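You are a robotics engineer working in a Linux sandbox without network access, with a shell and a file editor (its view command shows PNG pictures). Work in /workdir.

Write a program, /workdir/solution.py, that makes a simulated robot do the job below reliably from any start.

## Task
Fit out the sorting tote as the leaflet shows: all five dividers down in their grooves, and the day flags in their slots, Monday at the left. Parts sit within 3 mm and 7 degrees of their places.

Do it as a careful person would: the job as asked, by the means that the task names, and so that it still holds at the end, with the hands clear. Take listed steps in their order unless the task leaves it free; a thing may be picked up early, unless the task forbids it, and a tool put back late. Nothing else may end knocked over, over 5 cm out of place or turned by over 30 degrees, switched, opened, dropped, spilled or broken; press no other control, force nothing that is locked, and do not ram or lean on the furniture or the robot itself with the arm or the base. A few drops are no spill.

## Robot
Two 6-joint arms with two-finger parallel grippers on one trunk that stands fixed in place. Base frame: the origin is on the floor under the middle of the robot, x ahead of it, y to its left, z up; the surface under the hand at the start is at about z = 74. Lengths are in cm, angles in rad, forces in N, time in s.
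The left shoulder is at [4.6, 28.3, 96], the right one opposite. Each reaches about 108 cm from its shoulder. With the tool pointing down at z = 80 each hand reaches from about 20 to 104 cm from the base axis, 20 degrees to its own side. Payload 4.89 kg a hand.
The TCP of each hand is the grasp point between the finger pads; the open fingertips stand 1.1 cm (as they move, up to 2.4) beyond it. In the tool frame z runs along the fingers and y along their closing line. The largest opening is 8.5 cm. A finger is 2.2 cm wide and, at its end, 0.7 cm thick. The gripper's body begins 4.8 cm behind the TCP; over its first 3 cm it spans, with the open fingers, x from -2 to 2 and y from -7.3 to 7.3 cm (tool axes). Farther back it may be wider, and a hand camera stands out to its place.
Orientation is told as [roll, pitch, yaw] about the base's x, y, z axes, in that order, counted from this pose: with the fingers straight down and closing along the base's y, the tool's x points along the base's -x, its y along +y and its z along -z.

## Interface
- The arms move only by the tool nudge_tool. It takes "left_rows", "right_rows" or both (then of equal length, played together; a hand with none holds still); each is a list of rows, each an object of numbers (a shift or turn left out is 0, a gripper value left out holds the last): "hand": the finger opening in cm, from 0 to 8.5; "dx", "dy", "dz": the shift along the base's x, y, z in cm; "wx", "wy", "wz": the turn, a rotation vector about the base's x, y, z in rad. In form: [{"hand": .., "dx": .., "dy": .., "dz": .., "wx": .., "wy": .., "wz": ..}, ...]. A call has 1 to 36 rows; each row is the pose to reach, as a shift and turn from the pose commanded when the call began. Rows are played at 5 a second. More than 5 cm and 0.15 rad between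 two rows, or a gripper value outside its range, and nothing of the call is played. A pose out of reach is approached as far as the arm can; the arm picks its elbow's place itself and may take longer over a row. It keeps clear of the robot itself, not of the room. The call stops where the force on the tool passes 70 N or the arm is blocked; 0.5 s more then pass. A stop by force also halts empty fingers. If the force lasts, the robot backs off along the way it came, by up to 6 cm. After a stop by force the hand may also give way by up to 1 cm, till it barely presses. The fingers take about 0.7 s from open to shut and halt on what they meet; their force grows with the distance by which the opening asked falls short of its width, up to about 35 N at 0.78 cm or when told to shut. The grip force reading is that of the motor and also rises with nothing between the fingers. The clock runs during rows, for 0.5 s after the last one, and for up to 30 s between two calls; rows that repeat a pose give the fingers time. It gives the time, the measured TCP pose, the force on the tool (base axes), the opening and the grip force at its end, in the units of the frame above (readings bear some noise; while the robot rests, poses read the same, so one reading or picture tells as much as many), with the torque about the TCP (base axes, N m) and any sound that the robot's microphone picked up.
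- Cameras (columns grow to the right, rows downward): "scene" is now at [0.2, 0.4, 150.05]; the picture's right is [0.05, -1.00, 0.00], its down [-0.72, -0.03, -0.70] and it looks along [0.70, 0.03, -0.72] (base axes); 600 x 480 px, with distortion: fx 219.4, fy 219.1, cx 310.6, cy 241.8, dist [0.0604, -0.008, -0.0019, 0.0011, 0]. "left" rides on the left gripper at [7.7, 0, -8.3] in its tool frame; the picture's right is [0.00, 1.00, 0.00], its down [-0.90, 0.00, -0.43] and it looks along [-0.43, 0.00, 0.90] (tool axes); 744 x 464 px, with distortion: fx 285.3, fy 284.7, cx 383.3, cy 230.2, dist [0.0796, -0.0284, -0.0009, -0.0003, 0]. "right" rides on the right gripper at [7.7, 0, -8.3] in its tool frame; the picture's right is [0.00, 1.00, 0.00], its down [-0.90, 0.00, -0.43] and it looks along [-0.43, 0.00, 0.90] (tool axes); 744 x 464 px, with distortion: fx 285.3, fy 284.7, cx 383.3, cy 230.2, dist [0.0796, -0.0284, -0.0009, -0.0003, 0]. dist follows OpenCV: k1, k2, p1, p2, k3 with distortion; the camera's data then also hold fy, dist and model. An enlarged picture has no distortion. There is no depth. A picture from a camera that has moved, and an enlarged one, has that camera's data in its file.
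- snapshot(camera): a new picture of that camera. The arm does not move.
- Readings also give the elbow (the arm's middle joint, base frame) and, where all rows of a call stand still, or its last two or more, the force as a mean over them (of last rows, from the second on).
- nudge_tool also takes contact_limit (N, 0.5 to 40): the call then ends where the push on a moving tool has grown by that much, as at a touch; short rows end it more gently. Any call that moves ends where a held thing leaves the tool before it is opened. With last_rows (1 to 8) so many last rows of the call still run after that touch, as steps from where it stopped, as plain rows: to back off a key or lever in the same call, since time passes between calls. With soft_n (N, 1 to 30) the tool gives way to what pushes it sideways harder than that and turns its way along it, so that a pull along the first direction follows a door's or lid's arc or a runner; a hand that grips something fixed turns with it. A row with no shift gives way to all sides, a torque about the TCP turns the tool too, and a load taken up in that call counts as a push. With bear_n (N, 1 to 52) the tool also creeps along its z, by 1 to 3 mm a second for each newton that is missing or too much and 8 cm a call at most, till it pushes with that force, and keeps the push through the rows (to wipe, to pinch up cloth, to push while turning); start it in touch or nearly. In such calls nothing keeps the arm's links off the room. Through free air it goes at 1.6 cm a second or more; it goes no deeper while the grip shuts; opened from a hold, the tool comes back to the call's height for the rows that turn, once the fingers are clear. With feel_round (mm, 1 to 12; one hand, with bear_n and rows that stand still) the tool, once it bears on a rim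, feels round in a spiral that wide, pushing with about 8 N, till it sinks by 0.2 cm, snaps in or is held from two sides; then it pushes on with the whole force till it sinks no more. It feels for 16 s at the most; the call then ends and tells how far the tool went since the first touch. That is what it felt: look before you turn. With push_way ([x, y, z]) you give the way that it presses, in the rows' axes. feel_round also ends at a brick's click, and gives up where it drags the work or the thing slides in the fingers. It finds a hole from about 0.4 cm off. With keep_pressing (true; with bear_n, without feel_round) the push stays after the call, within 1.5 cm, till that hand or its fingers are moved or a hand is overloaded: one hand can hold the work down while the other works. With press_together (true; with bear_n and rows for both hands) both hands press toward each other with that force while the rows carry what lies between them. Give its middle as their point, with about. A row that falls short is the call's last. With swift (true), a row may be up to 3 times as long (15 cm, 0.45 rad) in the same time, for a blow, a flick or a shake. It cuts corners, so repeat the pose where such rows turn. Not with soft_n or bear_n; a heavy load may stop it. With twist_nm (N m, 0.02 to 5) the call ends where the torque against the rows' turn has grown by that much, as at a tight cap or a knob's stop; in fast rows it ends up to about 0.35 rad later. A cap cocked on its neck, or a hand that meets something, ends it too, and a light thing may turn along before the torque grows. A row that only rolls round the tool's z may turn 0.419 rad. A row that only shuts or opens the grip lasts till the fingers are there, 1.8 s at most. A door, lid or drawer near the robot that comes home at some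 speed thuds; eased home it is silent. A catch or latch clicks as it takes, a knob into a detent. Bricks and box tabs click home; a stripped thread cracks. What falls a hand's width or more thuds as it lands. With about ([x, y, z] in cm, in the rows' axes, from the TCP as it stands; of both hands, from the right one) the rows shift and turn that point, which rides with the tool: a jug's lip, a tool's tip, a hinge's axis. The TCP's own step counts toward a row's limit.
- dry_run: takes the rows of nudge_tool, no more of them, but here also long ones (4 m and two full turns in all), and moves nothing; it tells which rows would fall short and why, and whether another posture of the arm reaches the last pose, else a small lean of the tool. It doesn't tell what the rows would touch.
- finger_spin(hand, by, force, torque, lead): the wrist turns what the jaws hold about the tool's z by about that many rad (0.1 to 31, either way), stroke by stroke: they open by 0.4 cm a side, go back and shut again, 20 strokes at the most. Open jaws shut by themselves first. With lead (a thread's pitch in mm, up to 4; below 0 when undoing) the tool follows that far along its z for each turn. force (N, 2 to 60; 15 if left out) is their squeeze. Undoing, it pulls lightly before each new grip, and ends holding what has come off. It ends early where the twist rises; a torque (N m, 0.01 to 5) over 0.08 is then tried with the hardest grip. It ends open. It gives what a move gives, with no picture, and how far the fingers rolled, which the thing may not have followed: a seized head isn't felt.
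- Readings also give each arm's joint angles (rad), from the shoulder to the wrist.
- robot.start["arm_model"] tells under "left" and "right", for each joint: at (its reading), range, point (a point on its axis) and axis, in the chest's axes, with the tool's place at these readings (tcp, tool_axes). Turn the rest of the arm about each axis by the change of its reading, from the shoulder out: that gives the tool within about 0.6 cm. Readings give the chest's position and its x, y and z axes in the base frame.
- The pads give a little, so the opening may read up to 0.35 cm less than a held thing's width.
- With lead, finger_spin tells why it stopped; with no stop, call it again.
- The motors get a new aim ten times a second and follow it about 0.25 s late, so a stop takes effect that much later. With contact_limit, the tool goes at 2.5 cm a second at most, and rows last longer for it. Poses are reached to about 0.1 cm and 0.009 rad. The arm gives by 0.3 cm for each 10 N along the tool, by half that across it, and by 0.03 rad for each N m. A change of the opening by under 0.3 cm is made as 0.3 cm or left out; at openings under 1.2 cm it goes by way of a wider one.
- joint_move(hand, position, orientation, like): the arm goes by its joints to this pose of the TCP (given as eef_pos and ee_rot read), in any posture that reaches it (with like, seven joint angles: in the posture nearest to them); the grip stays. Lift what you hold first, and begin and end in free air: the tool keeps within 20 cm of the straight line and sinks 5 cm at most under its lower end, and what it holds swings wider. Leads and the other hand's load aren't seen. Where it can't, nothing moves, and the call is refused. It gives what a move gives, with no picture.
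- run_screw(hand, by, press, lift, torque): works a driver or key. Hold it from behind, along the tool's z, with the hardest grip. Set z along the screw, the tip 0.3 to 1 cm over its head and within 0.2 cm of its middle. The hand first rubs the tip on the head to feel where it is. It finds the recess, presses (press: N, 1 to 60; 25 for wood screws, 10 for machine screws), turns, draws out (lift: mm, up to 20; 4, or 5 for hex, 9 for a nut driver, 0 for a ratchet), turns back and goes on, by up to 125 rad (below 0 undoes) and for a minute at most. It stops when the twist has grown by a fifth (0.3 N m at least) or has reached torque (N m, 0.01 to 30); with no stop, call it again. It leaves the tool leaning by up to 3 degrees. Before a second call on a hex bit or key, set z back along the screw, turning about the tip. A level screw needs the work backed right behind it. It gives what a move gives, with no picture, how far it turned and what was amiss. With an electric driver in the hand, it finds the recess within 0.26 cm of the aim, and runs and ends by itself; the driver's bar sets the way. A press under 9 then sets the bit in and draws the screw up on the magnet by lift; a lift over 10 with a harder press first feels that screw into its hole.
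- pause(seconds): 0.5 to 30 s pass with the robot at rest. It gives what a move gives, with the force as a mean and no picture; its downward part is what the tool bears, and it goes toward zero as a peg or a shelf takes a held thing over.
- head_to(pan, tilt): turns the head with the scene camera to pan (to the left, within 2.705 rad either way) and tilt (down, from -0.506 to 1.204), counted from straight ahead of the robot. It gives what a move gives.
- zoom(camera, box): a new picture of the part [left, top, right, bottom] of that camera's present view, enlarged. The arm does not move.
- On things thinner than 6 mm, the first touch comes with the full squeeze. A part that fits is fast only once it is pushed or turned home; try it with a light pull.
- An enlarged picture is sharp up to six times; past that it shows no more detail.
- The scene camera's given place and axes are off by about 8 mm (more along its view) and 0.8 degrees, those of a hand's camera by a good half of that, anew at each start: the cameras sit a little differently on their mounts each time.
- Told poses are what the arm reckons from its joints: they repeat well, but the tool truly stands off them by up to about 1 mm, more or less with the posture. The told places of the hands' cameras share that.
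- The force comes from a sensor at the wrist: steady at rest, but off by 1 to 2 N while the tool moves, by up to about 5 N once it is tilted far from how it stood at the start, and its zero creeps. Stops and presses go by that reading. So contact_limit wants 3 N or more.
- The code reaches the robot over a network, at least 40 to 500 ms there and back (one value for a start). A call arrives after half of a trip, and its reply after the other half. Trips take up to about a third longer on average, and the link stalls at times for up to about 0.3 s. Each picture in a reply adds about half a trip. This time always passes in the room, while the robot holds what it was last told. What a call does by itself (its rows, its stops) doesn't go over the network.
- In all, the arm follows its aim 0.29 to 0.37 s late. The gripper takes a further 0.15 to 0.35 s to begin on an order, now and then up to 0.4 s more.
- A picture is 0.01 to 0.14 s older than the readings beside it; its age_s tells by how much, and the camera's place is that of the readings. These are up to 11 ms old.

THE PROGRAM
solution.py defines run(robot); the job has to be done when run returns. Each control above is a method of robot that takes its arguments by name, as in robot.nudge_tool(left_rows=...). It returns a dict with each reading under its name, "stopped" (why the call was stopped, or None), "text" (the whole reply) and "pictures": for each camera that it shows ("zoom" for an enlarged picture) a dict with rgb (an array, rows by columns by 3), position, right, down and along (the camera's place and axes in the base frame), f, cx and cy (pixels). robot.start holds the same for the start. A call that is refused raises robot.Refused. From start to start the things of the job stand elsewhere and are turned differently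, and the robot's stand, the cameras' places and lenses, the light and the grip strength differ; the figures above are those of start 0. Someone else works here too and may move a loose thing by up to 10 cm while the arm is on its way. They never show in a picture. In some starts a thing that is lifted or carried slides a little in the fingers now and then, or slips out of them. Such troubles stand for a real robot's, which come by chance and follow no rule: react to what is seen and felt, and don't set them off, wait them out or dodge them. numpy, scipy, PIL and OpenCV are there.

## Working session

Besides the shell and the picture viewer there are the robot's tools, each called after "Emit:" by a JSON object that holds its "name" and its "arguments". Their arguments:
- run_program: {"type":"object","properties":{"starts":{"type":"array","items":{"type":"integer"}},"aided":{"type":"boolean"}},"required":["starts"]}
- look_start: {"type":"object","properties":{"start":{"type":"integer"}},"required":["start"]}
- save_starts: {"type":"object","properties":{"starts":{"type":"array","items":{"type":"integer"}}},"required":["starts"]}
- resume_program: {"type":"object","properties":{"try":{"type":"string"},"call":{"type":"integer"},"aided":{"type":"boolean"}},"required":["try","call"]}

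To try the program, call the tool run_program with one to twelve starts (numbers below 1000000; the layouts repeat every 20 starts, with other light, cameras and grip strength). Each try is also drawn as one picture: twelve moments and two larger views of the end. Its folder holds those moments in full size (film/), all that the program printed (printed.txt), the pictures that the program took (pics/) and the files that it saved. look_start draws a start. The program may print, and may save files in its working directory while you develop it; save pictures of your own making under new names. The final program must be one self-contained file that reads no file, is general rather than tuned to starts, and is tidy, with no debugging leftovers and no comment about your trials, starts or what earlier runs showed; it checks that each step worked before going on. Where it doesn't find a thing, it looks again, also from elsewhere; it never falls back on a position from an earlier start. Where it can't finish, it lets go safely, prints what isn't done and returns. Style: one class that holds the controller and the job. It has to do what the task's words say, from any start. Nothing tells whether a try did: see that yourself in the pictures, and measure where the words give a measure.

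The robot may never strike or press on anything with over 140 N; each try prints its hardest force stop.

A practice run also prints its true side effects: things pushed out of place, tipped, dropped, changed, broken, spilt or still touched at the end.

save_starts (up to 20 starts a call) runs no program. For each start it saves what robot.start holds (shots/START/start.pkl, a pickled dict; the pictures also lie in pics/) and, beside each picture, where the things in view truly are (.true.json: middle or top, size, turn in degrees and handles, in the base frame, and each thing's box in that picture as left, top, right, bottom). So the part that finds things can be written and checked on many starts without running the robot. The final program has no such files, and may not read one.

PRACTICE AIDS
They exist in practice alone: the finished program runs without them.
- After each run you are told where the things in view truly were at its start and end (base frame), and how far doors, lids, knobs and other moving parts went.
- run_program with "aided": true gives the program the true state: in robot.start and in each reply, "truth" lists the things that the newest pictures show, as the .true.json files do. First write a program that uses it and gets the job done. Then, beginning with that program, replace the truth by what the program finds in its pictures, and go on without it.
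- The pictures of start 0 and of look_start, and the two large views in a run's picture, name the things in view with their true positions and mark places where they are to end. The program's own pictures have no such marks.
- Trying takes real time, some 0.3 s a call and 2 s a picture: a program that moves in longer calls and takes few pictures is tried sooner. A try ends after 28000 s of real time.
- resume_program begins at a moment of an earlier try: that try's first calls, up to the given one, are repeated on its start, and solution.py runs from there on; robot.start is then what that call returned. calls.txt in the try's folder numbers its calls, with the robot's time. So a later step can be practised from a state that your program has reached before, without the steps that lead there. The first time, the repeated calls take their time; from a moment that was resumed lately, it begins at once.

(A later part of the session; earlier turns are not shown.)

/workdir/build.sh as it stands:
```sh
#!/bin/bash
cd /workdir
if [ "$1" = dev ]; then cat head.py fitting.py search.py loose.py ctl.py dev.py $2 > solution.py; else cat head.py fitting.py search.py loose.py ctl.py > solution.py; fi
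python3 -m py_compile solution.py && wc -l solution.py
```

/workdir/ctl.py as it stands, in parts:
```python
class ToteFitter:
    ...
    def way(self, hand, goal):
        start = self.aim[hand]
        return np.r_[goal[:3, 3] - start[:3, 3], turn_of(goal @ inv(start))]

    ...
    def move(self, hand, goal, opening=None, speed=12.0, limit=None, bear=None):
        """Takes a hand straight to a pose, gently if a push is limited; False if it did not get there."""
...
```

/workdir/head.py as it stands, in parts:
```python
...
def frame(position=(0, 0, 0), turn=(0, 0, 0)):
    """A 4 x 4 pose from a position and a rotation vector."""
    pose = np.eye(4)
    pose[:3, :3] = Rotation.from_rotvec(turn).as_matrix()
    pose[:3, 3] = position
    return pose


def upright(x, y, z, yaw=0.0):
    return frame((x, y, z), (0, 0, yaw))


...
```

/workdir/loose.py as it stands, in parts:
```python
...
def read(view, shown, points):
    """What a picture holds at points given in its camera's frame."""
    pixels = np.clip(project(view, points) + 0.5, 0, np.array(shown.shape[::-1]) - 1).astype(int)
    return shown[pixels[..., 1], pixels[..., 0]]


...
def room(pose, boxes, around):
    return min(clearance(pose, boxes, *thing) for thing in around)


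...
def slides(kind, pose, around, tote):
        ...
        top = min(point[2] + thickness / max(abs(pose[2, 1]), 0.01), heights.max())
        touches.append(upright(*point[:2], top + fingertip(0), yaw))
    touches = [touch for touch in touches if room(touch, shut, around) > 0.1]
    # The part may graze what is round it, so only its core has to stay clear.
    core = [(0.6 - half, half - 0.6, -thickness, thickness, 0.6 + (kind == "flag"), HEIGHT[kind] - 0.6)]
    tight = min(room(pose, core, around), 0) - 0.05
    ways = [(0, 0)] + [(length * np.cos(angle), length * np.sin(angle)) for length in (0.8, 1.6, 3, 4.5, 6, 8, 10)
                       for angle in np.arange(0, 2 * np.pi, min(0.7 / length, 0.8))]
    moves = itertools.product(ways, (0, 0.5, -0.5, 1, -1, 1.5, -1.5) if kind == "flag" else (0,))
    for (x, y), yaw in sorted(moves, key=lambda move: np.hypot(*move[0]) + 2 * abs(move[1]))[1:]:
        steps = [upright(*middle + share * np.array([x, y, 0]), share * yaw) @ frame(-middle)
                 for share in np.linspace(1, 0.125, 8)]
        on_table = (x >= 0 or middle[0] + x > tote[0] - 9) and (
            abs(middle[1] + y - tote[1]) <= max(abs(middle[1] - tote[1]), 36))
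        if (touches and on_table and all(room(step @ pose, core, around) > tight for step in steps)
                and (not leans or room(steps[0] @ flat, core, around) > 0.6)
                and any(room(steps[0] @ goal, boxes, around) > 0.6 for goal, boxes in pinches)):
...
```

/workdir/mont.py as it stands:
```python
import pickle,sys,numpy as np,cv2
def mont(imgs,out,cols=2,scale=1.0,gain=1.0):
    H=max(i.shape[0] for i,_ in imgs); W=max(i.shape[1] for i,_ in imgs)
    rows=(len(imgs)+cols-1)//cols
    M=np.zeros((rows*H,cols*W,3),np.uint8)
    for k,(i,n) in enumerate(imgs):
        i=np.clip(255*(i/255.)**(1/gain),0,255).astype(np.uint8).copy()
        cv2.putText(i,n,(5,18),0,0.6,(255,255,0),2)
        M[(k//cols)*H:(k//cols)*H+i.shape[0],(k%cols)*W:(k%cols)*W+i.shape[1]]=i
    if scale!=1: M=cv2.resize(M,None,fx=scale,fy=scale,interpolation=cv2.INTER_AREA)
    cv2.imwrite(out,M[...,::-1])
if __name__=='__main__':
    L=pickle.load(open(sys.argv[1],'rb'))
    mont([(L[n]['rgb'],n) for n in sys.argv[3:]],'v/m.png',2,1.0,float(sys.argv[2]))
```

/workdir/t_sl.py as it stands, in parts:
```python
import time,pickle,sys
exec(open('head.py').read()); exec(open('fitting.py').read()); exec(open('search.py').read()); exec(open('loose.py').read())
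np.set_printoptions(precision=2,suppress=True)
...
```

View /workdir/v/m.jpg

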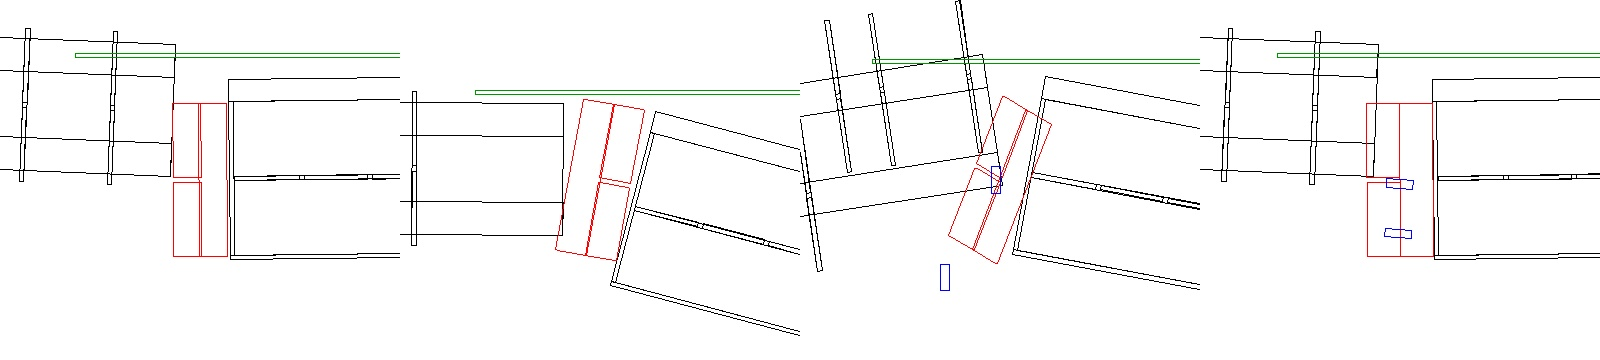

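```bash
cd /workdir; python3 - <<'E'
s=open('loose.py').read()
old=s[s.index("    moves = itertools.product(ways,"):]
new='''    moves = sorted(itertools.product(ways, (0, 0.5, -0.5, 1, -1, 1.5, -1.5) if kind == "flag" else (0,)),
                   key=lambda move: np.hypot(*move[0]) + 2 * abs(move[1]))[1:]
    # Where no one slide makes room, the part first goes as far toward the robot as it can.
    tries = [(*move, True) for move in moves] + [(way, 0, False) for way in sorted(ways) if way[0] < -2]
    for (x, y), yaw, final in tries if touches else ():
        steps = [upright(*middle + share * np.array([x, y, 0]), share * yaw) @ frame(-middle)
                 for share in np.linspace(1, 0.125, 8)]
        on_table = (x >= 0 or middle[0] + x > tote[0] - 9) and (
            abs(middle[1] + y - tote[1]) <= max(abs(middle[1] - tote[1]), 36))
        if not (on_table and all(room(step @ pose, core, around) > tight for step in steps)):
            continue
        if final and (leans and room(steps[0] @ flat, core, around) < 0.6
                      or all(room(steps[0] @ goal, boxes, around) < 0.6 for goal, boxes in pinches)):
            continue
        for touch in touches:
            if all(room(step @ touch, shut, around) > 0.1 for step in steps):
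                yield touch, steps[0] @ touch
                break
'''
open('loose.py','w').write(s.replace(old,new))
E
python3 t_sl.py 015_start3:0 015_start7:1 015_start16:0 015_start3:1 015_start7:7 015_start18:5; ./build.sh dev exp6.py
```

```text
015_start3:0 0.5 (array([0.  , 0.  , 2.66]), array([-6.  , -0.05,  0.  ]), np.float64(1.0), np.float64(1.0))
015_start7:1 0.5 (array([0.  , 0.  , 2.62]), array([-7.89,  1.33,  0.  ]), np.float64(0.0), np.float64(0.0))
015_start16:0 0.7 (array([0.  , 0.  , 2.66]), array([-8.86,  4.63,  0.  ]), np.float64(0.0), np.float64(0.0))
015_start3:1 0.4 (array([0. , 0. , 2.6]), array([-4.5 ,  0.14,  0.  ]), np.float64(1.5), np.float64(1.5))
015_start7:7 0.4 (array([0.  , 0.  , 2.62]), array([-7.89,  1.33,  0.  ]), np.float64(0.0), np.float64(0.0))
015_start18:5 0.5 (array([0. , 0. , 2.8]), array([-0.52, -0.61,  0.  ]), np.float64(0.0), np.float64(0.5))
1256 solution.py
```

Emit:
{"name": "run_program", "arguments": {"starts": [16,3,7,12,2,9], "aided": true}}

```text
start 16: the program ran to its end; ended at 1235 s after 553 calls; force stops 0; side effects: none; picture: runs/017_start16/film.png
truly, at the start (base frame, cm): sorting tote middle [63.7, 1.7, 76.5], turned -100.0 degrees; long divider middle [72.2, 38.8, 77.8], turned 9.0 degrees; short divider middle [72.9, 34.9, 77.8], turned 9.0 degrees; short divider middle [73.5, 30.9, 77.8], turned 9.0 degrees; short divider middle [74.1, 27.0, 77.8], turned 9.0 degrees; short divider middle [74.7, 23.0, 77.8], turned 9.0 degrees; red day flag middle [71.5, -24.0, 77.0], turned -70.0 degrees; orange day flag middle [65.0, -29.6, 77.0], turned -70.0 degrees; yellow day flag middle [73.6, -29.8, 77.0], turned -70.0 degrees; green day flag middle [67.1, -35.4, 77.0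], turned -70.0 degrees; purple day flag middle [62.9, -23.7, 77.0], turned -70.0 degrees; flag stand middle [68.8, -28.2, 75.1], turned -70.0 degrees; divider stand middle [73.5, 30.9, 75.2], turned -81.0 degrees; return label middle [55.9, -54.5, 81.5], turned -90.0 degrees; label feeder middle [59.9, -54.5, 77.7], turned -90.0 degrees; leaflet middle [86.1, -5.2, 88.2], turned -90.0 degrees
truly, at the end (base frame, cm): sorting tote middle [62.9, 2.1, 76.5], turned -100.0 degrees; long divider middle [62.1, 2.2, 77.4], turned -100.0 degrees; short divider middle [63.8, 11.3, 77.4], turned -11.0 degrees; short divider middle [62.6, 5.3, 77.4], turned 169.0 degrees; short divider middle [60.5, -7.0, 77.4], turned -10.0 degrees; short divider middle [61.6, -0.9, 77.4], turned -10.0 degrees; red day flag middle [73.6, 26.5, 75.2], turned -179.0 degrees; orange day flag middle [65.0, -29.6, 77.0], turned -70.0 degrees; yellow day flag middle [73.6, -29.8, 77.0], turned -70.0 degrees; green day flag middle [67.1, -35.4, 77.0], turned -70.0 degrees; purple day flag middle [62.9, -23.7, 77.0], turned -70.0 degrees; return label middle [55.9, -54.5, 81.5], turned -90.0 degrees; folded orange t-shirt middle [43.4, 57.7, 77.0], turned -89.0 degrees; label feeder middle [59.9, -54.5, 77.7], turned -90.0 degrees; charger box middle [43.3, -54.5, 75.0], turned -94.0 degrees; folded orange t-shirt middle [43.9, 58.2, 75.0], turned -91.0 degrees
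truly, parts that move: brown mailer left inner wall turns from 90 (shut) to 0 (open) degrees: 0 at the start, 0 to 0 on the way, 0 at the end
sh1 drop21 takel stray(e0.0,t0/0,z82.0) takel True
sh3 drop12 takel nostray takel stray(e0.1,t93/95,z75.7) takel6.0 taker over True
reg drop20 taker stray(e1.2,t157/24,z76.2) taker0.8 takel0.8 over press-FAIL press-FAIL stray(e0.2,t179/179,z81.1) drag stray(e0.2,t90/90,z75.2) drag stray(e0.3,t90/90,z75.2) drag stray(e0.3,t90/90,z75.2) drag stray(e0.3,t90/90,z75.2) drag stray(e0.2,t90/90,z75.2) drag False
Not done: red flag, orange flag, yellow flag, green flag, purple flag
real 1585 cpu 147

start 3: the program ran to its end; ended at 1666 s after 913 calls; force stops 0; side effects: none; picture: runs/017_start3/film.png
truly, at the start (base frame, cm): sorting tote middle [64.8, -1.2, 76.5], turned -89.0 degrees; long divider middle [70.4, 37.4, 77.8], turned -2.0 degrees; short divider middle [70.2, 33.4, 77.8], turned -2.0 degrees; short divider middle [70.1, 29.4, 77.8], turned -2.0 degrees; short divider middle [69.9, 25.4, 77.8], turned -2.0 degrees; short divider middle [69.8, 21.4, 77.8], turned -2.0 degrees; red day flag middle [65.3, -25.5, 77.0], turned -59.0 degrees; orange day flag middle [60.0, -32.3, 77.0], turned -59.0 degrees; yellow day flag middle [68.5, -30.8, 77.0], turned -59.0 degrees; green day flag middle [63.2, -37.6, 77.0], turned -59.0 degrees; purple day flag middle [56.8, -27.0, 77.0], turned -59.0 degrees; flag stand middle [63.5, -30.2, 75.1], turned -59.0 degrees; return label middle [55.9, -54.5, 81.5], turned -90.0 degrees; label feeder middle [59.9, -54.5, 77.7], turned -90.0 degrees; leaflet middle [85.7, -9.9, 88.2], turned -89.0 degrees; charger box middle [43.3, -54.5, 75.0], turned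 -94.0 degrees
truly, at the end (base frame, cm): sorting tote middle [64.2, -1.1, 76.5], turned -89.0 degrees; long divider middle [63.4, -1.1, 77.4], turned -89.0 degrees; short divider middle [70.3, 33.6, 77.8], turned -2.0 degrees; short divider middle [63.4, 2.0, 77.4], turned 1.0 degrees; short divider middle [63.5, -10.4, 77.4], turned 1.0 degrees; short divider middle [63.4, -4.2, 77.4], turned 1.0 degrees; red day flag middle [65.3, -25.5, 77.0], turned -59.0 degrees; orange day flag middle [60.0, -32.3, 77.0], turned -59.0 degrees; yellow day flag middle [68.5, -30.8, 77.0], turned -59.0 degrees; green day flag middle [63.2, -37.6, 77.0], turned -59.0 degrees; purple day flag middle [56.8, -27.0, 77.0], turned -59.0 degrees; return label middle [55.9, -54.5, 81.5], turned -90.0 degrees; folded orange t-shirt middle [43.4, 57.7, 77.0], turned -89.0 degrees; label feeder middle [59.9, -54.5, 77.7], turned -90.0 degrees; charger box middle [43.3, -54.5, 75.0], turned -94.0 degrees; folded orange t-shirt middle [43.9, 58.2, 75.0], turned -91.0 degrees
sh1 takel stray(e0.0,t17/17,z78.9) takel True
sh2 drop19 takel nostray takel True
sh3 drop11 takel stray(e0.1,t43/43,z77.6) takel True
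sh4 nostray nostray nostray nostray nostray nostray nostray nostray stray(e20.4,t19/0,z77.4) drag nostray nostray nostray nostray nostray nostray False
Not done: short divider 4, red flag, orange flag, yellow flag, green flag, purple flag
real 2084 cpu 288

start 7: the program ran to its end; ended at 1490 s after 775 calls; force stops 0; side effects: none; picture: runs/017_start7/film.png
truly, at the start (base frame, cm): sorting tote middle [68.9, -4.6, 76.5], turned -104.0 degrees; long divider middle [75.2, 35.0, 77.8], turned 0.0 degrees; short divider middle [75.2, 31.0, 77.8], turned 0.0 degrees; short divider middle [75.2, 27.0, 77.8], turned 0.0 degrees; short divider middle [75.1, 23.0, 77.8], turned 0.0 degrees; short divider middle [75.1, 19.0, 77.8], turned 0.0 degrees; red day flag middle [79.5, -31.1, 77.0], turned -94.0 degrees; orange day flag middle [71.3, -33.6, 77.0], turned -94.0 degrees; yellow day flag middle [79.1, -37.3, 77.0], turned -94.0 degrees; green day flag middle [70.9, -39.8, 77.0], turned -94.0 degrees; purple day flag middle [71.7, -27.4, 77.0], turned -94.0 degrees; divider stand middle [75.2, 27.0, 75.2], turned -90.0 degrees; flag stand middle [75.3, -33.9, 75.1], turned -94.0 degrees; return label middle [60.9, -59.5, 81.5], turned -90.0 degrees; leaflet middle [90.7, -5.6, 88.2], turned -90.0 degrees; label feeder middle [64.9, -59.5, 77.7], turned -90.0 degrees
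truly, at the end (base frame, cm): sorting tote middle [68.2, -4.5, 76.5], turned -103.0 degrees; long divider middle [67.5, -4.3, 77.4], turned -103.0 degrees; short divider middle [69.6, 4.8, 77.4], turned -13.0 degrees; short divider middle [68.1, -1.2, 77.4], turned 167.0 degrees; short divider middle [65.4, -13.3, 77.4], turned -13.0 degrees; short divider middle [66.7, -7.3, 77.4], turned -13.0 degrees; red day flag middle [78.1, 5.9, 79.7], turned -103.0 degrees; orange day flag middle [76.6, -0.1, 79.7], turned -103.0 degrees; yellow day flag middle [75.3, -6.1, 79.7], turned -103.0 degrees; green day flag middle [73.9, -12.1, 79.7], turned -103.0 degrees; purple day flag middle [72.5, -18.2, 79.7], turned 77.0 degrees; folded orange t-shirt middle [48.4, 52.7, 77.0], turned -89.0 degrees; folded orange t-shirt middle [48.9, 53.2, 75.0], turned -91.0 degrees; return label middle [60.9, -59.5, 81.5], turned -90.0 degrees; charger box middle [48.3, -59.5, 75.0], turned -94.0 degrees; earphone box middle [38.3, -59.5, 74.9], turned -87.0 degrees
truly, parts that move: brown mailer left inner wall turns from 90 (shut) to 0 (open) degrees: 0 at the start, 0 to 0 on the way, 0 at the end
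lor drop12 takel stray(e0.2,t3/3,z77.7) takel True
sh3 drop21 takel stray(e0.0,t64/64,z75.5) drag stray(e0.0,t66/66,z75.4) drag stray(e0.1,t90/90,z74.2) takel6.0 taker over True
org drop16 taker stray(e0.0,t90/90,z74.4) drag stray(e0.1,t90/90,z74.4) taker3.8 takel over True
pug drop14 taker stray(e0.1,t90/90,z74.4) taker3.8-FAIL stray(e0.1,t90/90,z74.4) taker3.8-FAIL stray(e0.1,t90/90,z74.4) drag stray(e0.1,t90/90,z74.4) drag stray(e0.2,t90/90,z74.4) taker3.8 takel over True
The tote is fitted out.
real 2027 cpu 138

start 12: the program ran to its end; ended at 976 s after 466 calls; force stops 0; side effects: none; picture: runs/017_start12/film.png
truly, at the start (base frame, cm): sorting tote middle [57.9, 3.3, 76.5], turned -84.0 degrees; long divider middle [65.0, 43.7, 77.8], turned -4.0 degrees; short divider middle [64.7, 39.7, 77.8], turned -4.0 degrees; short divider middle [64.5, 35.8, 77.8], turned -4.0 degrees; short divider middle [64.2, 31.8, 77.8], turned -4.0 degrees; short divider middle [63.9, 27.8, 77.8], turned -4.0 degrees; red day flag middle [63.0, -22.8, 77.0], turned -89.0 degrees; orange day flag middle [55.0, -26.0, 77.0], turned -89.0 degrees; yellow day flag middle [63.1, -29.0, 77.0], turned -89.0 degrees; green day flag middle [55.2, -32.2, 77.0], turned -89.0 degrees; purple day flag middle [54.9, -19.8, 77.0], turned -89.0 degrees; divider stand middle [64.5, 35.8, 75.2], turned -94.0 degrees; return label middle [50.9, -49.5, 81.5], turned -90.0 degrees; label feeder middle [54.9, -49.5, 77.7], turned -90.0 degrees; flag stand middle [59.0, -26.0, 75.1], turned -89.0 degrees; leaflet middle [78.4, -6.6, 88.2], turned -92.0 degrees
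truly, at the end (base frame, cm): sorting tote middle [57.2, 3.5, 76.5], turned -84.0 degrees; long divider middle [56.4, 3.4, 77.4], turned -84.0 degrees; short divider middle [55.4, 12.7, 77.4], turned 6.0 degrees; short divider middle [56.7, 0.4, 77.4], turned 6.0 degrees; short divider middle [57.3, -5.8, 77.4], turned 6.0 degrees; short divider middle [56.0, 6.5, 77.4], turned 6.0 degrees; red day flag middle [63.0, 16.6, 79.7], turned -84.0 degrees; orange day flag middle [67.4, -18.1, 74.4], turned -145.0 degrees; yellow day flag middle [63.1, -29.0, 77.0], turned -89.0 degrees; green day flag middle [55.2, -32.2, 77.0], turned -89.0 degrees; purple day flag middle [54.9, -19.8, 77.0], turned -89.0 degrees; return label middle [50.9, -49.5, 81.5], turned -90.0 degrees; label feeder middle [54.9, -49.5, 77.7], turned -90.0 degrees; charger box middle [38.3, -49.5, 75.0], turned -94.0 degrees; folded orange t-shirt middle [38.3, 62.7, 77.0], turned -89.0 degrees; divider stand middle [64.5, 35.8, 75.2], turned -94.0 degrees
lor drop16 takel stray(e0.6,t10/10,z79.0) takel True
sh3 drop12 takel stray(e0.1,t90/90,z74.2) takel6.0 taker over True
org drop18 taker stray(e0.2,t90/90,z74.4) drag stray(e0.2,t90/90,z74.4) drag stray(e0.2,t90/90,z74.4) drag stray(e0.2,t90/90,z74.4) drag stray(e0.2,t90/90,z74.4) drag stray(e0.2,t90/90,z74.4) drag stray(e0.2,t90/90,z74.4) drag False
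Not done: orange flag, yellow flag, green flag, purple flag
real 1324 cpu 103

start 2: the program ran to its end; ended at 1295 s after 618 calls; force stops 0; side effects: none; picture: runs/017_start2/film.png
truly, at the start (base frame, cm): sorting tote middle [62.2, 9.1, 76.5], turned -97.0 degrees; long divider middle [68.9, 49.2, 77.8], turned 1.0 degrees; short divider middle [68.9, 45.2, 77.8], turned 1.0 degrees; short divider middle [69.0, 41.2, 77.8], turned 1.0 degrees; short divider middle [69.1, 37.2, 77.8], turned 1.0 degrees; short divider middle [69.2, 33.2, 77.8], turned 1.0 degrees; red day flag middle [69.7, -19.3, 77.0], turned -94.0 degrees; orange day flag middle [61.5, -21.8, 77.0], turned -94.0 degrees; yellow day flag middle [69.3, -25.5, 77.0], turned -94.0 degrees; green day flag middle [61.1, -28.0, 77.0], turned -94.0 degrees; purple day flag middle [62.0, -15.7, 77.0], turned -94.0 degrees; flag stand middle [65.5, -22.1, 75.1], turned -94.0 degrees; return label middle [50.9, -44.5, 81.5], turned -90.0 degrees; label feeder middle [54.9, -44.5, 77.7], turned -90.0 degrees; divider stand middle [69.0, 41.2, 75.2], turned -89.0 degrees; leaflet middle [81.7, 8.0, 88.2], turned -90.0 degrees
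truly, at the end (base frame, cm): sorting tote middle [58.5, 11.1, 76.5], turned -93.0 degrees; long divider middle [57.6, 11.1, 77.4], turned -93.0 degrees; short divider middle [57.5, 8.0, 77.4], turned -3.0 degrees; short divider middle [57.2, 1.9, 77.4], turned -3.0 degrees; short divider middle [58.1, 20.5, 77.4], turned -3.0 degrees; short divider middle [57.8, 14.3, 77.4], turned -3.0 degrees; red day flag middle [63.5, -31.7, 75.6], turned 75.0 degrees; orange day flag middle [61.6, -21.7, 77.0], turned -94.0 degrees; yellow day flag middle [69.3, -25.4, 77.0], turned -94.0 degrees; green day flag middle [61.1, -27.9, 77.0], turned -95.0 degrees; purple day flag middle [62.0, -15.5, 77.0], turned -94.0 degrees; return label middle [50.9, -44.5, 81.5], turned -90.0 degrees; label feeder middle [54.9, -44.5, 77.7], turned -90.0 degrees; charger box middle [38.3, -44.5, 75.0], turned -94.0 degrees; brown mailer left inner wall middle [37.3, -57.5, 74.1], turned to 0.0 degrees (shut 90.0, open 0.0); brown mailer left wall top middle [37.3, -61.1, 74.1], turned to 0.0 degrees (shut 90.0, open 0.0)
truly, parts that move: brown mailer left inner wall turns from 90 (shut) to 0 (open) degrees: 0 at the start, 0 to 0 on the way, 0 at the end; brown mailer left wall top turns from 90 (shut) to 0 (open) degrees: 0 at the start, 0 to 0 on the way, 0 at the end
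sh2 drop19 takel stray(e0.1,t90/90,z74.2) drag stray(e0.1,t90/90,z74.2) takel6.0 taker over True
sh3 drop19 takel nostray takel True
sh4 stray(e0.1,t7/7,z77.0) takel True
reg drop14 taker stray(e0.1,t115/116,z75.8) drag stray(e0.0,t115/116,z75.8) drag stray(e0.1,t115/114,z75.7) drag stray(e0.1,t113/113,z75.7) drag stray(e0.1,t112/113,z75.7) drag stray(e0.1,t111/111,z75.6) drag stray(e0.2,t111/111,z75.6) drag False
Not done: red flag, orange flag, yellow flag, green flag, purple flag
real 1694 cpu 130

start 9: the program ran to its end; ended at 1440 s after 812 calls; force stops 0; side effects: none; picture: runs/017_start9/film.png
truly, at the start (base frame, cm): sorting tote middle [59.5, 5.1, 76.5], turned -81.0 degrees; long divider middle [67.8, 44.6, 77.8], turned -4.0 degrees; short divider middle [67.6, 40.6, 77.8], turned -4.0 degrees; short divider middle [67.3, 36.6, 77.8], turned -4.0 degrees; short divider middle [67.0, 32.6, 77.8], turned -4.0 degrees; short divider middle [66.8, 28.6, 77.8], turned -4.0 degrees; red day flag middle [61.2, -23.1, 77.0], turned -110.0 degrees; orange day flag middle [52.6, -23.3, 77.0], turned -110.0 degrees; yellow day flag middle [59.1, -29.0, 77.0], turned -110.0 degrees; green day flag middle [50.5, -29.2, 77.0], turned -110.0 degrees; purple day flag middle [54.7, -17.5, 77.0], turned -110.0 degrees; flag stand middle [56.3, -24.7, 75.1], turned -110.0 degrees; divider stand middle [67.3, 36.6, 75.2], turned -94.0 degrees; return label middle [50.9, -49.5, 81.5], turned -90.0 degrees; leaflet middle [81.7, 3.0, 88.2], turned -90.0 degrees; label feeder middle [54.9, -49.5, 77.7], turned -90.0 degrees
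truly, at the end (base frame, cm): sorting tote middle [58.8, 5.2, 76.5], turned -82.0 degrees; long divider middle [58.1, 5.0, 77.4], turned -82.0 degrees; short divider middle [67.6, 40.8, 77.8], turned -4.0 degrees; short divider middle [59.4, -4.2, 77.4], turned 9.0 degrees; short divider middle [57.6, 8.1, 77.4], turned 8.0 degrees; short divider middle [58.5, 2.0, 77.4], turned 8.0 degrees; red day flag middle [61.2, -23.1, 77.0], turned -110.0 degrees; orange day flag middle [52.6, -23.3, 77.0], turned -110.0 degrees; yellow day flag middle [59.1, -29.0, 77.0], turned -110.0 degrees; green day flag middle [50.5, -29.2, 77.0], turned -110.0 degrees; purple day flag middle [54.7, -17.5, 77.0], turned -110.0 degrees; return label middle [50.9, -49.5, 81.5], turned -90.0 degrees; label feeder middle [54.9, -49.5, 77.7], turned -90.0 degrees; charger box middle [38.3, -49.5, 75.0], turned -94.0 degrees; folded orange t-shirt middle [38.4, 62.7, 77.0], turned -89.0 degrees; folded orange t-shirt middle [38.9, 63.2, 75.0], turned -91.0 degrees
truly, parts that move: brown mailer left inner wall turns from 90 (shut) to 0 (open) degrees: 0 at the start, 0 to 0 on the way, 0 at the end
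sh1 drop10 takel stray(e0.1,t48/48,z78.0) takel True
sh4 drop11 nostray nostray nostray nostray nostray nostray nostray nostray nostray nostray nostray nostray nostray nostray nostray False
Not done: short divider 4, red flag, orange flag, yellow flag, green flag, purple flag
real 1836 cpu 264
```

```bash
cd /workdir; for s in 9 3; do f=runs/017_start$s/log.txt; n=$(grep -n "> install short divider 3" $f | cut -d: -f1); tail -n +$n $f | grep -v "^  #" | sed 's/ sp \[.*//; s/ d\[[^]]*\]//' | head -40 | cut -c1-150; echo; done
```

```text
> install short divider 3 = True held [2.16 0.01 -5.78 | 0.001 0.001 -0.000]
EV drop11
 fit90 [48, 49] short grey [67.95 41.10 74.81 | -0.003 0.000 -0.069] seen 221 share 0.49 span 1.0
 fit91 [48, 49] short grey [74.93 70.12 74.80 | 0.000 0.000 -0.161] seen 0 share 0.00 span 0.0
 fit92 [49, 50] short grey [67.89 41.13 74.81 | -0.001 -0.000 -0.068] seen 207 share 0.41 span 1.0
 fit93 [49, 50] short grey [79.90 7.21 74.80 | -0.000 0.000 0.456] seen 47 share 0.17 span 0.3
 fit94 [50, 51] short grey [67.66 41.13 74.81 | -0.001 0.000 -0.067] seen 237 share 0.42 span 1.0
 fit95 [50, 51] short grey [71.12 21.37 74.80 | -0.000 -0.000 -1.523] seen 29 share 0.05 span 0.3
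 fit96 [50, 51] short grey [91.77 36.28 74.80 | -0.000 -0.000 1.087] seen 6 share 0.16 span 0.2
 fit97 [50, 51] short grey [77.60 19.70 74.80 | 0.000 -0.000 0.244] seen 20 share 0.05 span 0.4
 fit98 [51, 52] short grey [67.24 41.13 74.80 | -0.000 0.001 -0.067] seen 164 share 0.38 span 1.0
 fit99 [51, 52] short grey [60.42 41.60 74.80 | -0.000 0.000 -0.070] seen 93 share 0.17 span 0.6
 fit100 [51, 52] short grey [66.13 76.39 74.80 | 0.000 0.000 -0.707] seen 0 share 0.00 span 0.0
 fit101 [52, 53] short grey [67.68 41.12 74.82 | -0.001 -0.001 -0.069] seen 207 share 0.46 span 1.0
> search short divider 4 = None 
 fit102 [55] tote blue [58.78 5.16 74.01 | -0.000 0.000 0.147] seen 191 share 0.99 span 1.0
> find_tote  = obj 
> survey  = list5 
 fit103 [56, 57, 58, 59, 60] short grey [61.97 49.10 73.21 | 0.342 0.006 0.003] seen 566 share 0.41 span 1.0
 fit104 [56, 57, 58, 59, 60] short grey [62.18 47.09 78.88 | 2.801 -0.005 -3.140] seen 568 share 0.41 span 1.0
 fit105 [56, 57, 58, 59, 60] short grey [62.89 48.80 73.60 | 0.339 0.072 0.051] seen 482 share 0.37 span 1.0
 fit106 [56, 57, 58, 59, 60] short grey [63.58 46.86 79.20 | 2.803 -0.075 -3.088] seen 515 share 0.39 span 1.0
 fit107 [56, 57, 58, 59, 60] short grey [52.40 48.43 74.13 | 0.273 -0.003 -0.003] seen 537 share 0.39 span 1.0
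 fit108 [56, 57, 58, 59, 60] short grey [52.37 46.79 79.92 | 2.867 0.003 3.138] seen 537 share 0.38 span 1.0
 fit109 [56, 57, 58, 59, 60] short grey [63.70 48.34 74.36 | 0.277 0.071 0.022] seen 459 share 0.36 span 1.0
 fit110 [56, 57, 58, 59, 60] short grey [66.03 46.98 79.17 | 2.791 -0.181 -3.033] seen 430 share 0.35 span 1.0
> survey  = list5 
 fit111 [61, 62, 63, 64, 65] short grey [46.72 54.34 75.62 | 1.911 0.001 -0.000] seen 373 share 0.27 span 1.0
 fit112 [61, 62, 63, 64, 65] short grey [46.99 48.70 73.67 | 1.104 -0.001 -3.141] seen 427 share 0.30 span 1.0
 fit113 [61, 62, 63, 64, 65] short grey [47.36 48.70 73.65 | -1.105 0.001 0.000] seen 437 share 0.29 span 1.0
 fit114 [61, 62, 63, 64, 65] short grey [47.51 54.07 76.37 | -2.037 -0.001 -3.141] seen 448 share 0.29 span 1.0
 fit115 [61, 62, 63, 64, 65] short grey [44.22 54.06 76.42 | 2.036 0.007 0.000] seen 349 share 0.28 span 0.9
 fit116 [61, 62, 63, 64, 65] short grey [45.25 48.71 73.43 | 1.133 0.041 -3.134] seen 355 share 0.27 span 1.0
 fit117 [61, 62, 63, 64, 65] short grey [56.08 48.82 73.76 | -0.195 0.001 0.000] seen 551 share 0.40 span 1.0
 fit118 [61, 62, 63, 64, 65] short grey [56.23 49.97 79.65 | -2.948 -0.001 -3.141] seen 560 share 0.40 span 1.0
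> survey  = list5 
 fit119 [66, 67, 68, 69, 70] short grey [50.24 5.27 74.96 | -0.028 -0.159 -1.417] seen 188 share 0.17 span 1.0
 fit120 [66, 67, 68, 69, 70] short grey [50.22 6.22 80.83 | -3.127 0.162 1.719] seen 299 share 0.24 span 1.0
 fit121 [66, 67, 68, 69, 70] short grey [50.58 5.43 72.61 | 0.043 -0.005 -1.422] seen 208 share 0.26 span 1.0
 fit122 [66, 67, 68, 69, 70] short grey [50.34 5.42 78.93 | 3.113 0.004 1.719] seen 205 share 0.26 span 1.0

> install short divider 3 = True held [2.09 0.03 -5.88 | -0.001 0.004 -0.000]
 fit92 [67, 68] short grey [70.46 33.97 74.81 | -0.000 -0.000 -0.043] seen 306 share 0.53 span 1.0
 fit93 [68, 69] short grey [70.34 33.96 74.78 | 0.000 -0.001 -0.042] seen 309 share 0.54 span 1.0
 fit94 [68, 69] short grey [84.62 -2.61 74.80 | 0.000 0.000 -0.768] seen 47 share 0.11 span 0.2
 fit95 [69, 70] short grey [70.34 33.96 74.78 | -0.001 -0.001 -0.041] seen 263 share 0.46 span 1.0
 fit96 [69, 70] short grey [98.32 31.49 74.80 | 0.000 0.000 1.278] seen 0 share 0.00 span 0.0
 fit97 [69, 70] short grey [75.17 10.69 74.80 | -0.000 -0.000 -1.497] seen 28 share 0.05 span 0.3
 fit98 [69, 70] short grey [75.88 33.74 74.79 | 0.000 -0.000 -0.041] seen 119 share 0.21 span 0.7
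 fit99 [70, 71] short grey [70.13 33.97 74.80 | -0.000 0.000 -0.041] seen 190 share 0.39 span 1.0
 fit100 [70, 71] short grey [70.99 70.02 74.80 | 0.000 0.000 -0.506] seen 0 share 0.00 span 0.0
 fit101 [70, 71] short grey [71.52 71.36 74.80 | 0.000 0.000 -0.247] seen 0 share 0.00 span 0.0
 fit102 [71, 72] short grey [70.35 33.90 74.79 | -0.001 -0.002 -0.044] seen 228 share 0.45 span 1.0
 fit103 [72, 73] short grey [70.39 33.84 74.83 | -0.002 -0.003 -0.046] seen 338 share 0.57 span 1.0
> search short divider 4 = None 
 fit104 [74] tote blue [64.18 -1.01 74.01 | -0.000 0.000 0.012] seen 191 share 0.99 span 1.0
> find_tote  = obj 
> survey  = list5 
 fit105 [75, 76, 77, 78, 79] short grey [73.08 4.57 77.85 | -0.487 0.146 1.497] seen 138 share 0.19 span 0.9
 fit106 [75, 76, 77, 78, 79] short grey [70.08 5.73 83.57 | -2.651 -0.029 -1.583] seen 44 share 0.07 span 0.9
 fit107 [75, 76, 77, 78, 79] short grey [70.78 43.98 73.58 | 0.391 0.082 0.033] seen 538 share 0.42 span 1.0
 fit108 [75, 76, 77, 78, 79] short grey [71.56 41.73 79.08 | 2.750 -0.083 -3.108] seen 531 share 0.41 span 1.0
 fit109 [75, 76, 77, 78, 79] short grey [57.10 43.94 73.67 | 0.391 0.074 0.031] seen 565 share 0.41 span 1.0
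 fit110 [75, 76, 77, 78, 79] short grey [57.59 41.68 79.19 | 2.751 -0.074 -3.111] seen 564 share 0.40 span 1.0
 fit111 [75, 76, 77, 78, 79] short grey [67.60 44.10 73.26 | 0.390 0.005 0.001] seen 606 share 0.43 span 1.0
 fit112 [75, 76, 77, 78, 79] short grey [67.61 41.85 78.77 | 2.753 -0.004 -3.141] seen 608 share 0.42 span 1.0
> survey  = list5 
 fit113 [80, 81, 82, 83, 84] short grey [71.80 -2.94 80.73 | 0.509 0.002 -1.558] seen 185 share 0.22 span 1.0
 fit114 [80, 81, 82, 83, 84] short grey [69.78 -4.57 84.31 | 2.549 -0.003 1.584] seen 144 share 0.16 span 1.0
 fit115 [80, 81, 82, 83, 84] short grey [56.42 -2.63 73.31 | -0.075 -0.001 1.584] seen 111 share 0.24 span 1.0
 fit116 [80, 81, 82, 83, 84] short grey [55.98 -2.67 79.36 | -3.064 0.003 -1.558] seen 301 share 0.29 span 1.0
 fit117 [80, 81, 82, 83, 84] short grey [55.87 0.22 75.45 | 0.165 0.009 -1.555] seen 431 share 0.35 span 0.9
 fit118 [80, 81, 82, 83, 84] short grey [54.94 0.19 81.18 | 2.977 -0.004 1.584] seen 432 share 0.35 span 0.8
 fit119 [80, 81, 82, 83, 84] short grey [72.47 -1.30 79.52 | -0.554 0.355 1.373] seen 157 share 0.18 span 0.9
 fit120 [80, 81, 82, 83, 84] short grey [68.98 1.51 85.75 | -2.643 0.006 -1.556] seen 199 share 0.23 span 1.0
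> survey  = list5 
 fit121 [85, 86, 87, 88, 89] short grey [56.72 43.60 73.99 | -1.354 -0.080 -0.018] seen 438 share 0.29 span 1.0
 fit122 [85, 86, 87, 88, 89] short grey [57.39 49.35 75.80 | -1.865 0.076 3.124] seen 432 share 0.27 span 1.0
 fit123 [85, 86, 87, 88, 89] short grey [57.60 43.83 73.78 | -0.190 0.000 0.000] seen 530 share 0.38 span 1.0
 fit124 [85, 86, 87, 88, 89] short grey [57.52 44.97 79.69 | -2.950 0.001 3.142] seen 589 share 0.39 span 1.0
 fit125 [85, 86, 87, 88, 89] short grey [71.60 43.84 73.87 | -0.192 -0.001 0.000] seen 535 share 0.42 span 1.0
```

```bash
cd /workdir; cat ov.py; cat t_last.py; ls runs/017_start9/pics | grep png | sed -n 50,58p
```

```text
import sys,glob,pickle,re,os,numpy as np,cv2
exec(open('head.py').read()); exec(open('fitting.py').read()); exec(open('search.py').read())
from mont import mont
def pics(run): return [f for f in sorted(glob.glob(run+'/pics/*.png')) if not os.path.basename(f).startswith('000')]
def load(run):
    F=pickle.load(open(run+'/fits.pkl','rb')); return F,pics(run)
def fill(v,P):
    v=dict(v); v['raw']=cv2.imread(P[v['id']])[...,::-1].copy(); v['rgb']=v['raw'].astype(np.float32)/v['white']; return v
def draw(v,things,others,mount=np.eye(4)):
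    im=v['raw'].copy(); cam=v.get('fitted',v['pose']@mount)
    for t in things:
        hid=[(u['pose'],BOXES[u['kind']]) for u in things if u is not t]
        pts,px,n=outline(v,cam,t,[*hid,*others,*v['hands']])
        if not len(pts): continue
        m=find_edges(v,t['colour'],px,n,np.full(len(px),2.5))
        for p,e in zip(px,m): cv2.circle(im,tuple(np.round(p*8).astype(int)),6,(0,255,0) if abs(e)<1 else (255,255,0) if np.isfinite(e) else (255,0,0),-1,shift=3)
    return im
if __name__=='__main__':
    run=sys.argv[1]; F,P=load(run); ims=[]
    for a in sys.argv[2:]:
        if a[0]=='p': ims.append((cv2.imread(P[int(a[1:])])[...,::-1].copy(),a)); continue
        f=F[int(a)]
        for v in f['views']: v=fill(v,P); ims.append((draw(v,f['after'],f['others'],f['mount']),f"fit{a} p{v['id']}"))
    n=len(ims); mont(ims,'v/m.jpg',3 if n>4 else 2,0.8 if n>4 else 1,1.2)
from ov import *
ims=[]
for r in sys.argv[1:]:
    r,_,k=r.partition(':'); P=pics('runs/'+r); k=int(k or 0)
    for i in (-3,-1): ims.append((cv2.imread(P[k+i])[...,::-1].copy(),r))
mont(ims,'v/m.jpg',2,.6,1.2)
206_zoom.png
207_zoom.png
224_left.png
226_left.png
228_left.png
230_left.png
232_left.png
234_left.png
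236_left.png
```

```bash
cd /workdir; python3 ov.py runs/017_start9 90 98
```

```text
(no output)
```

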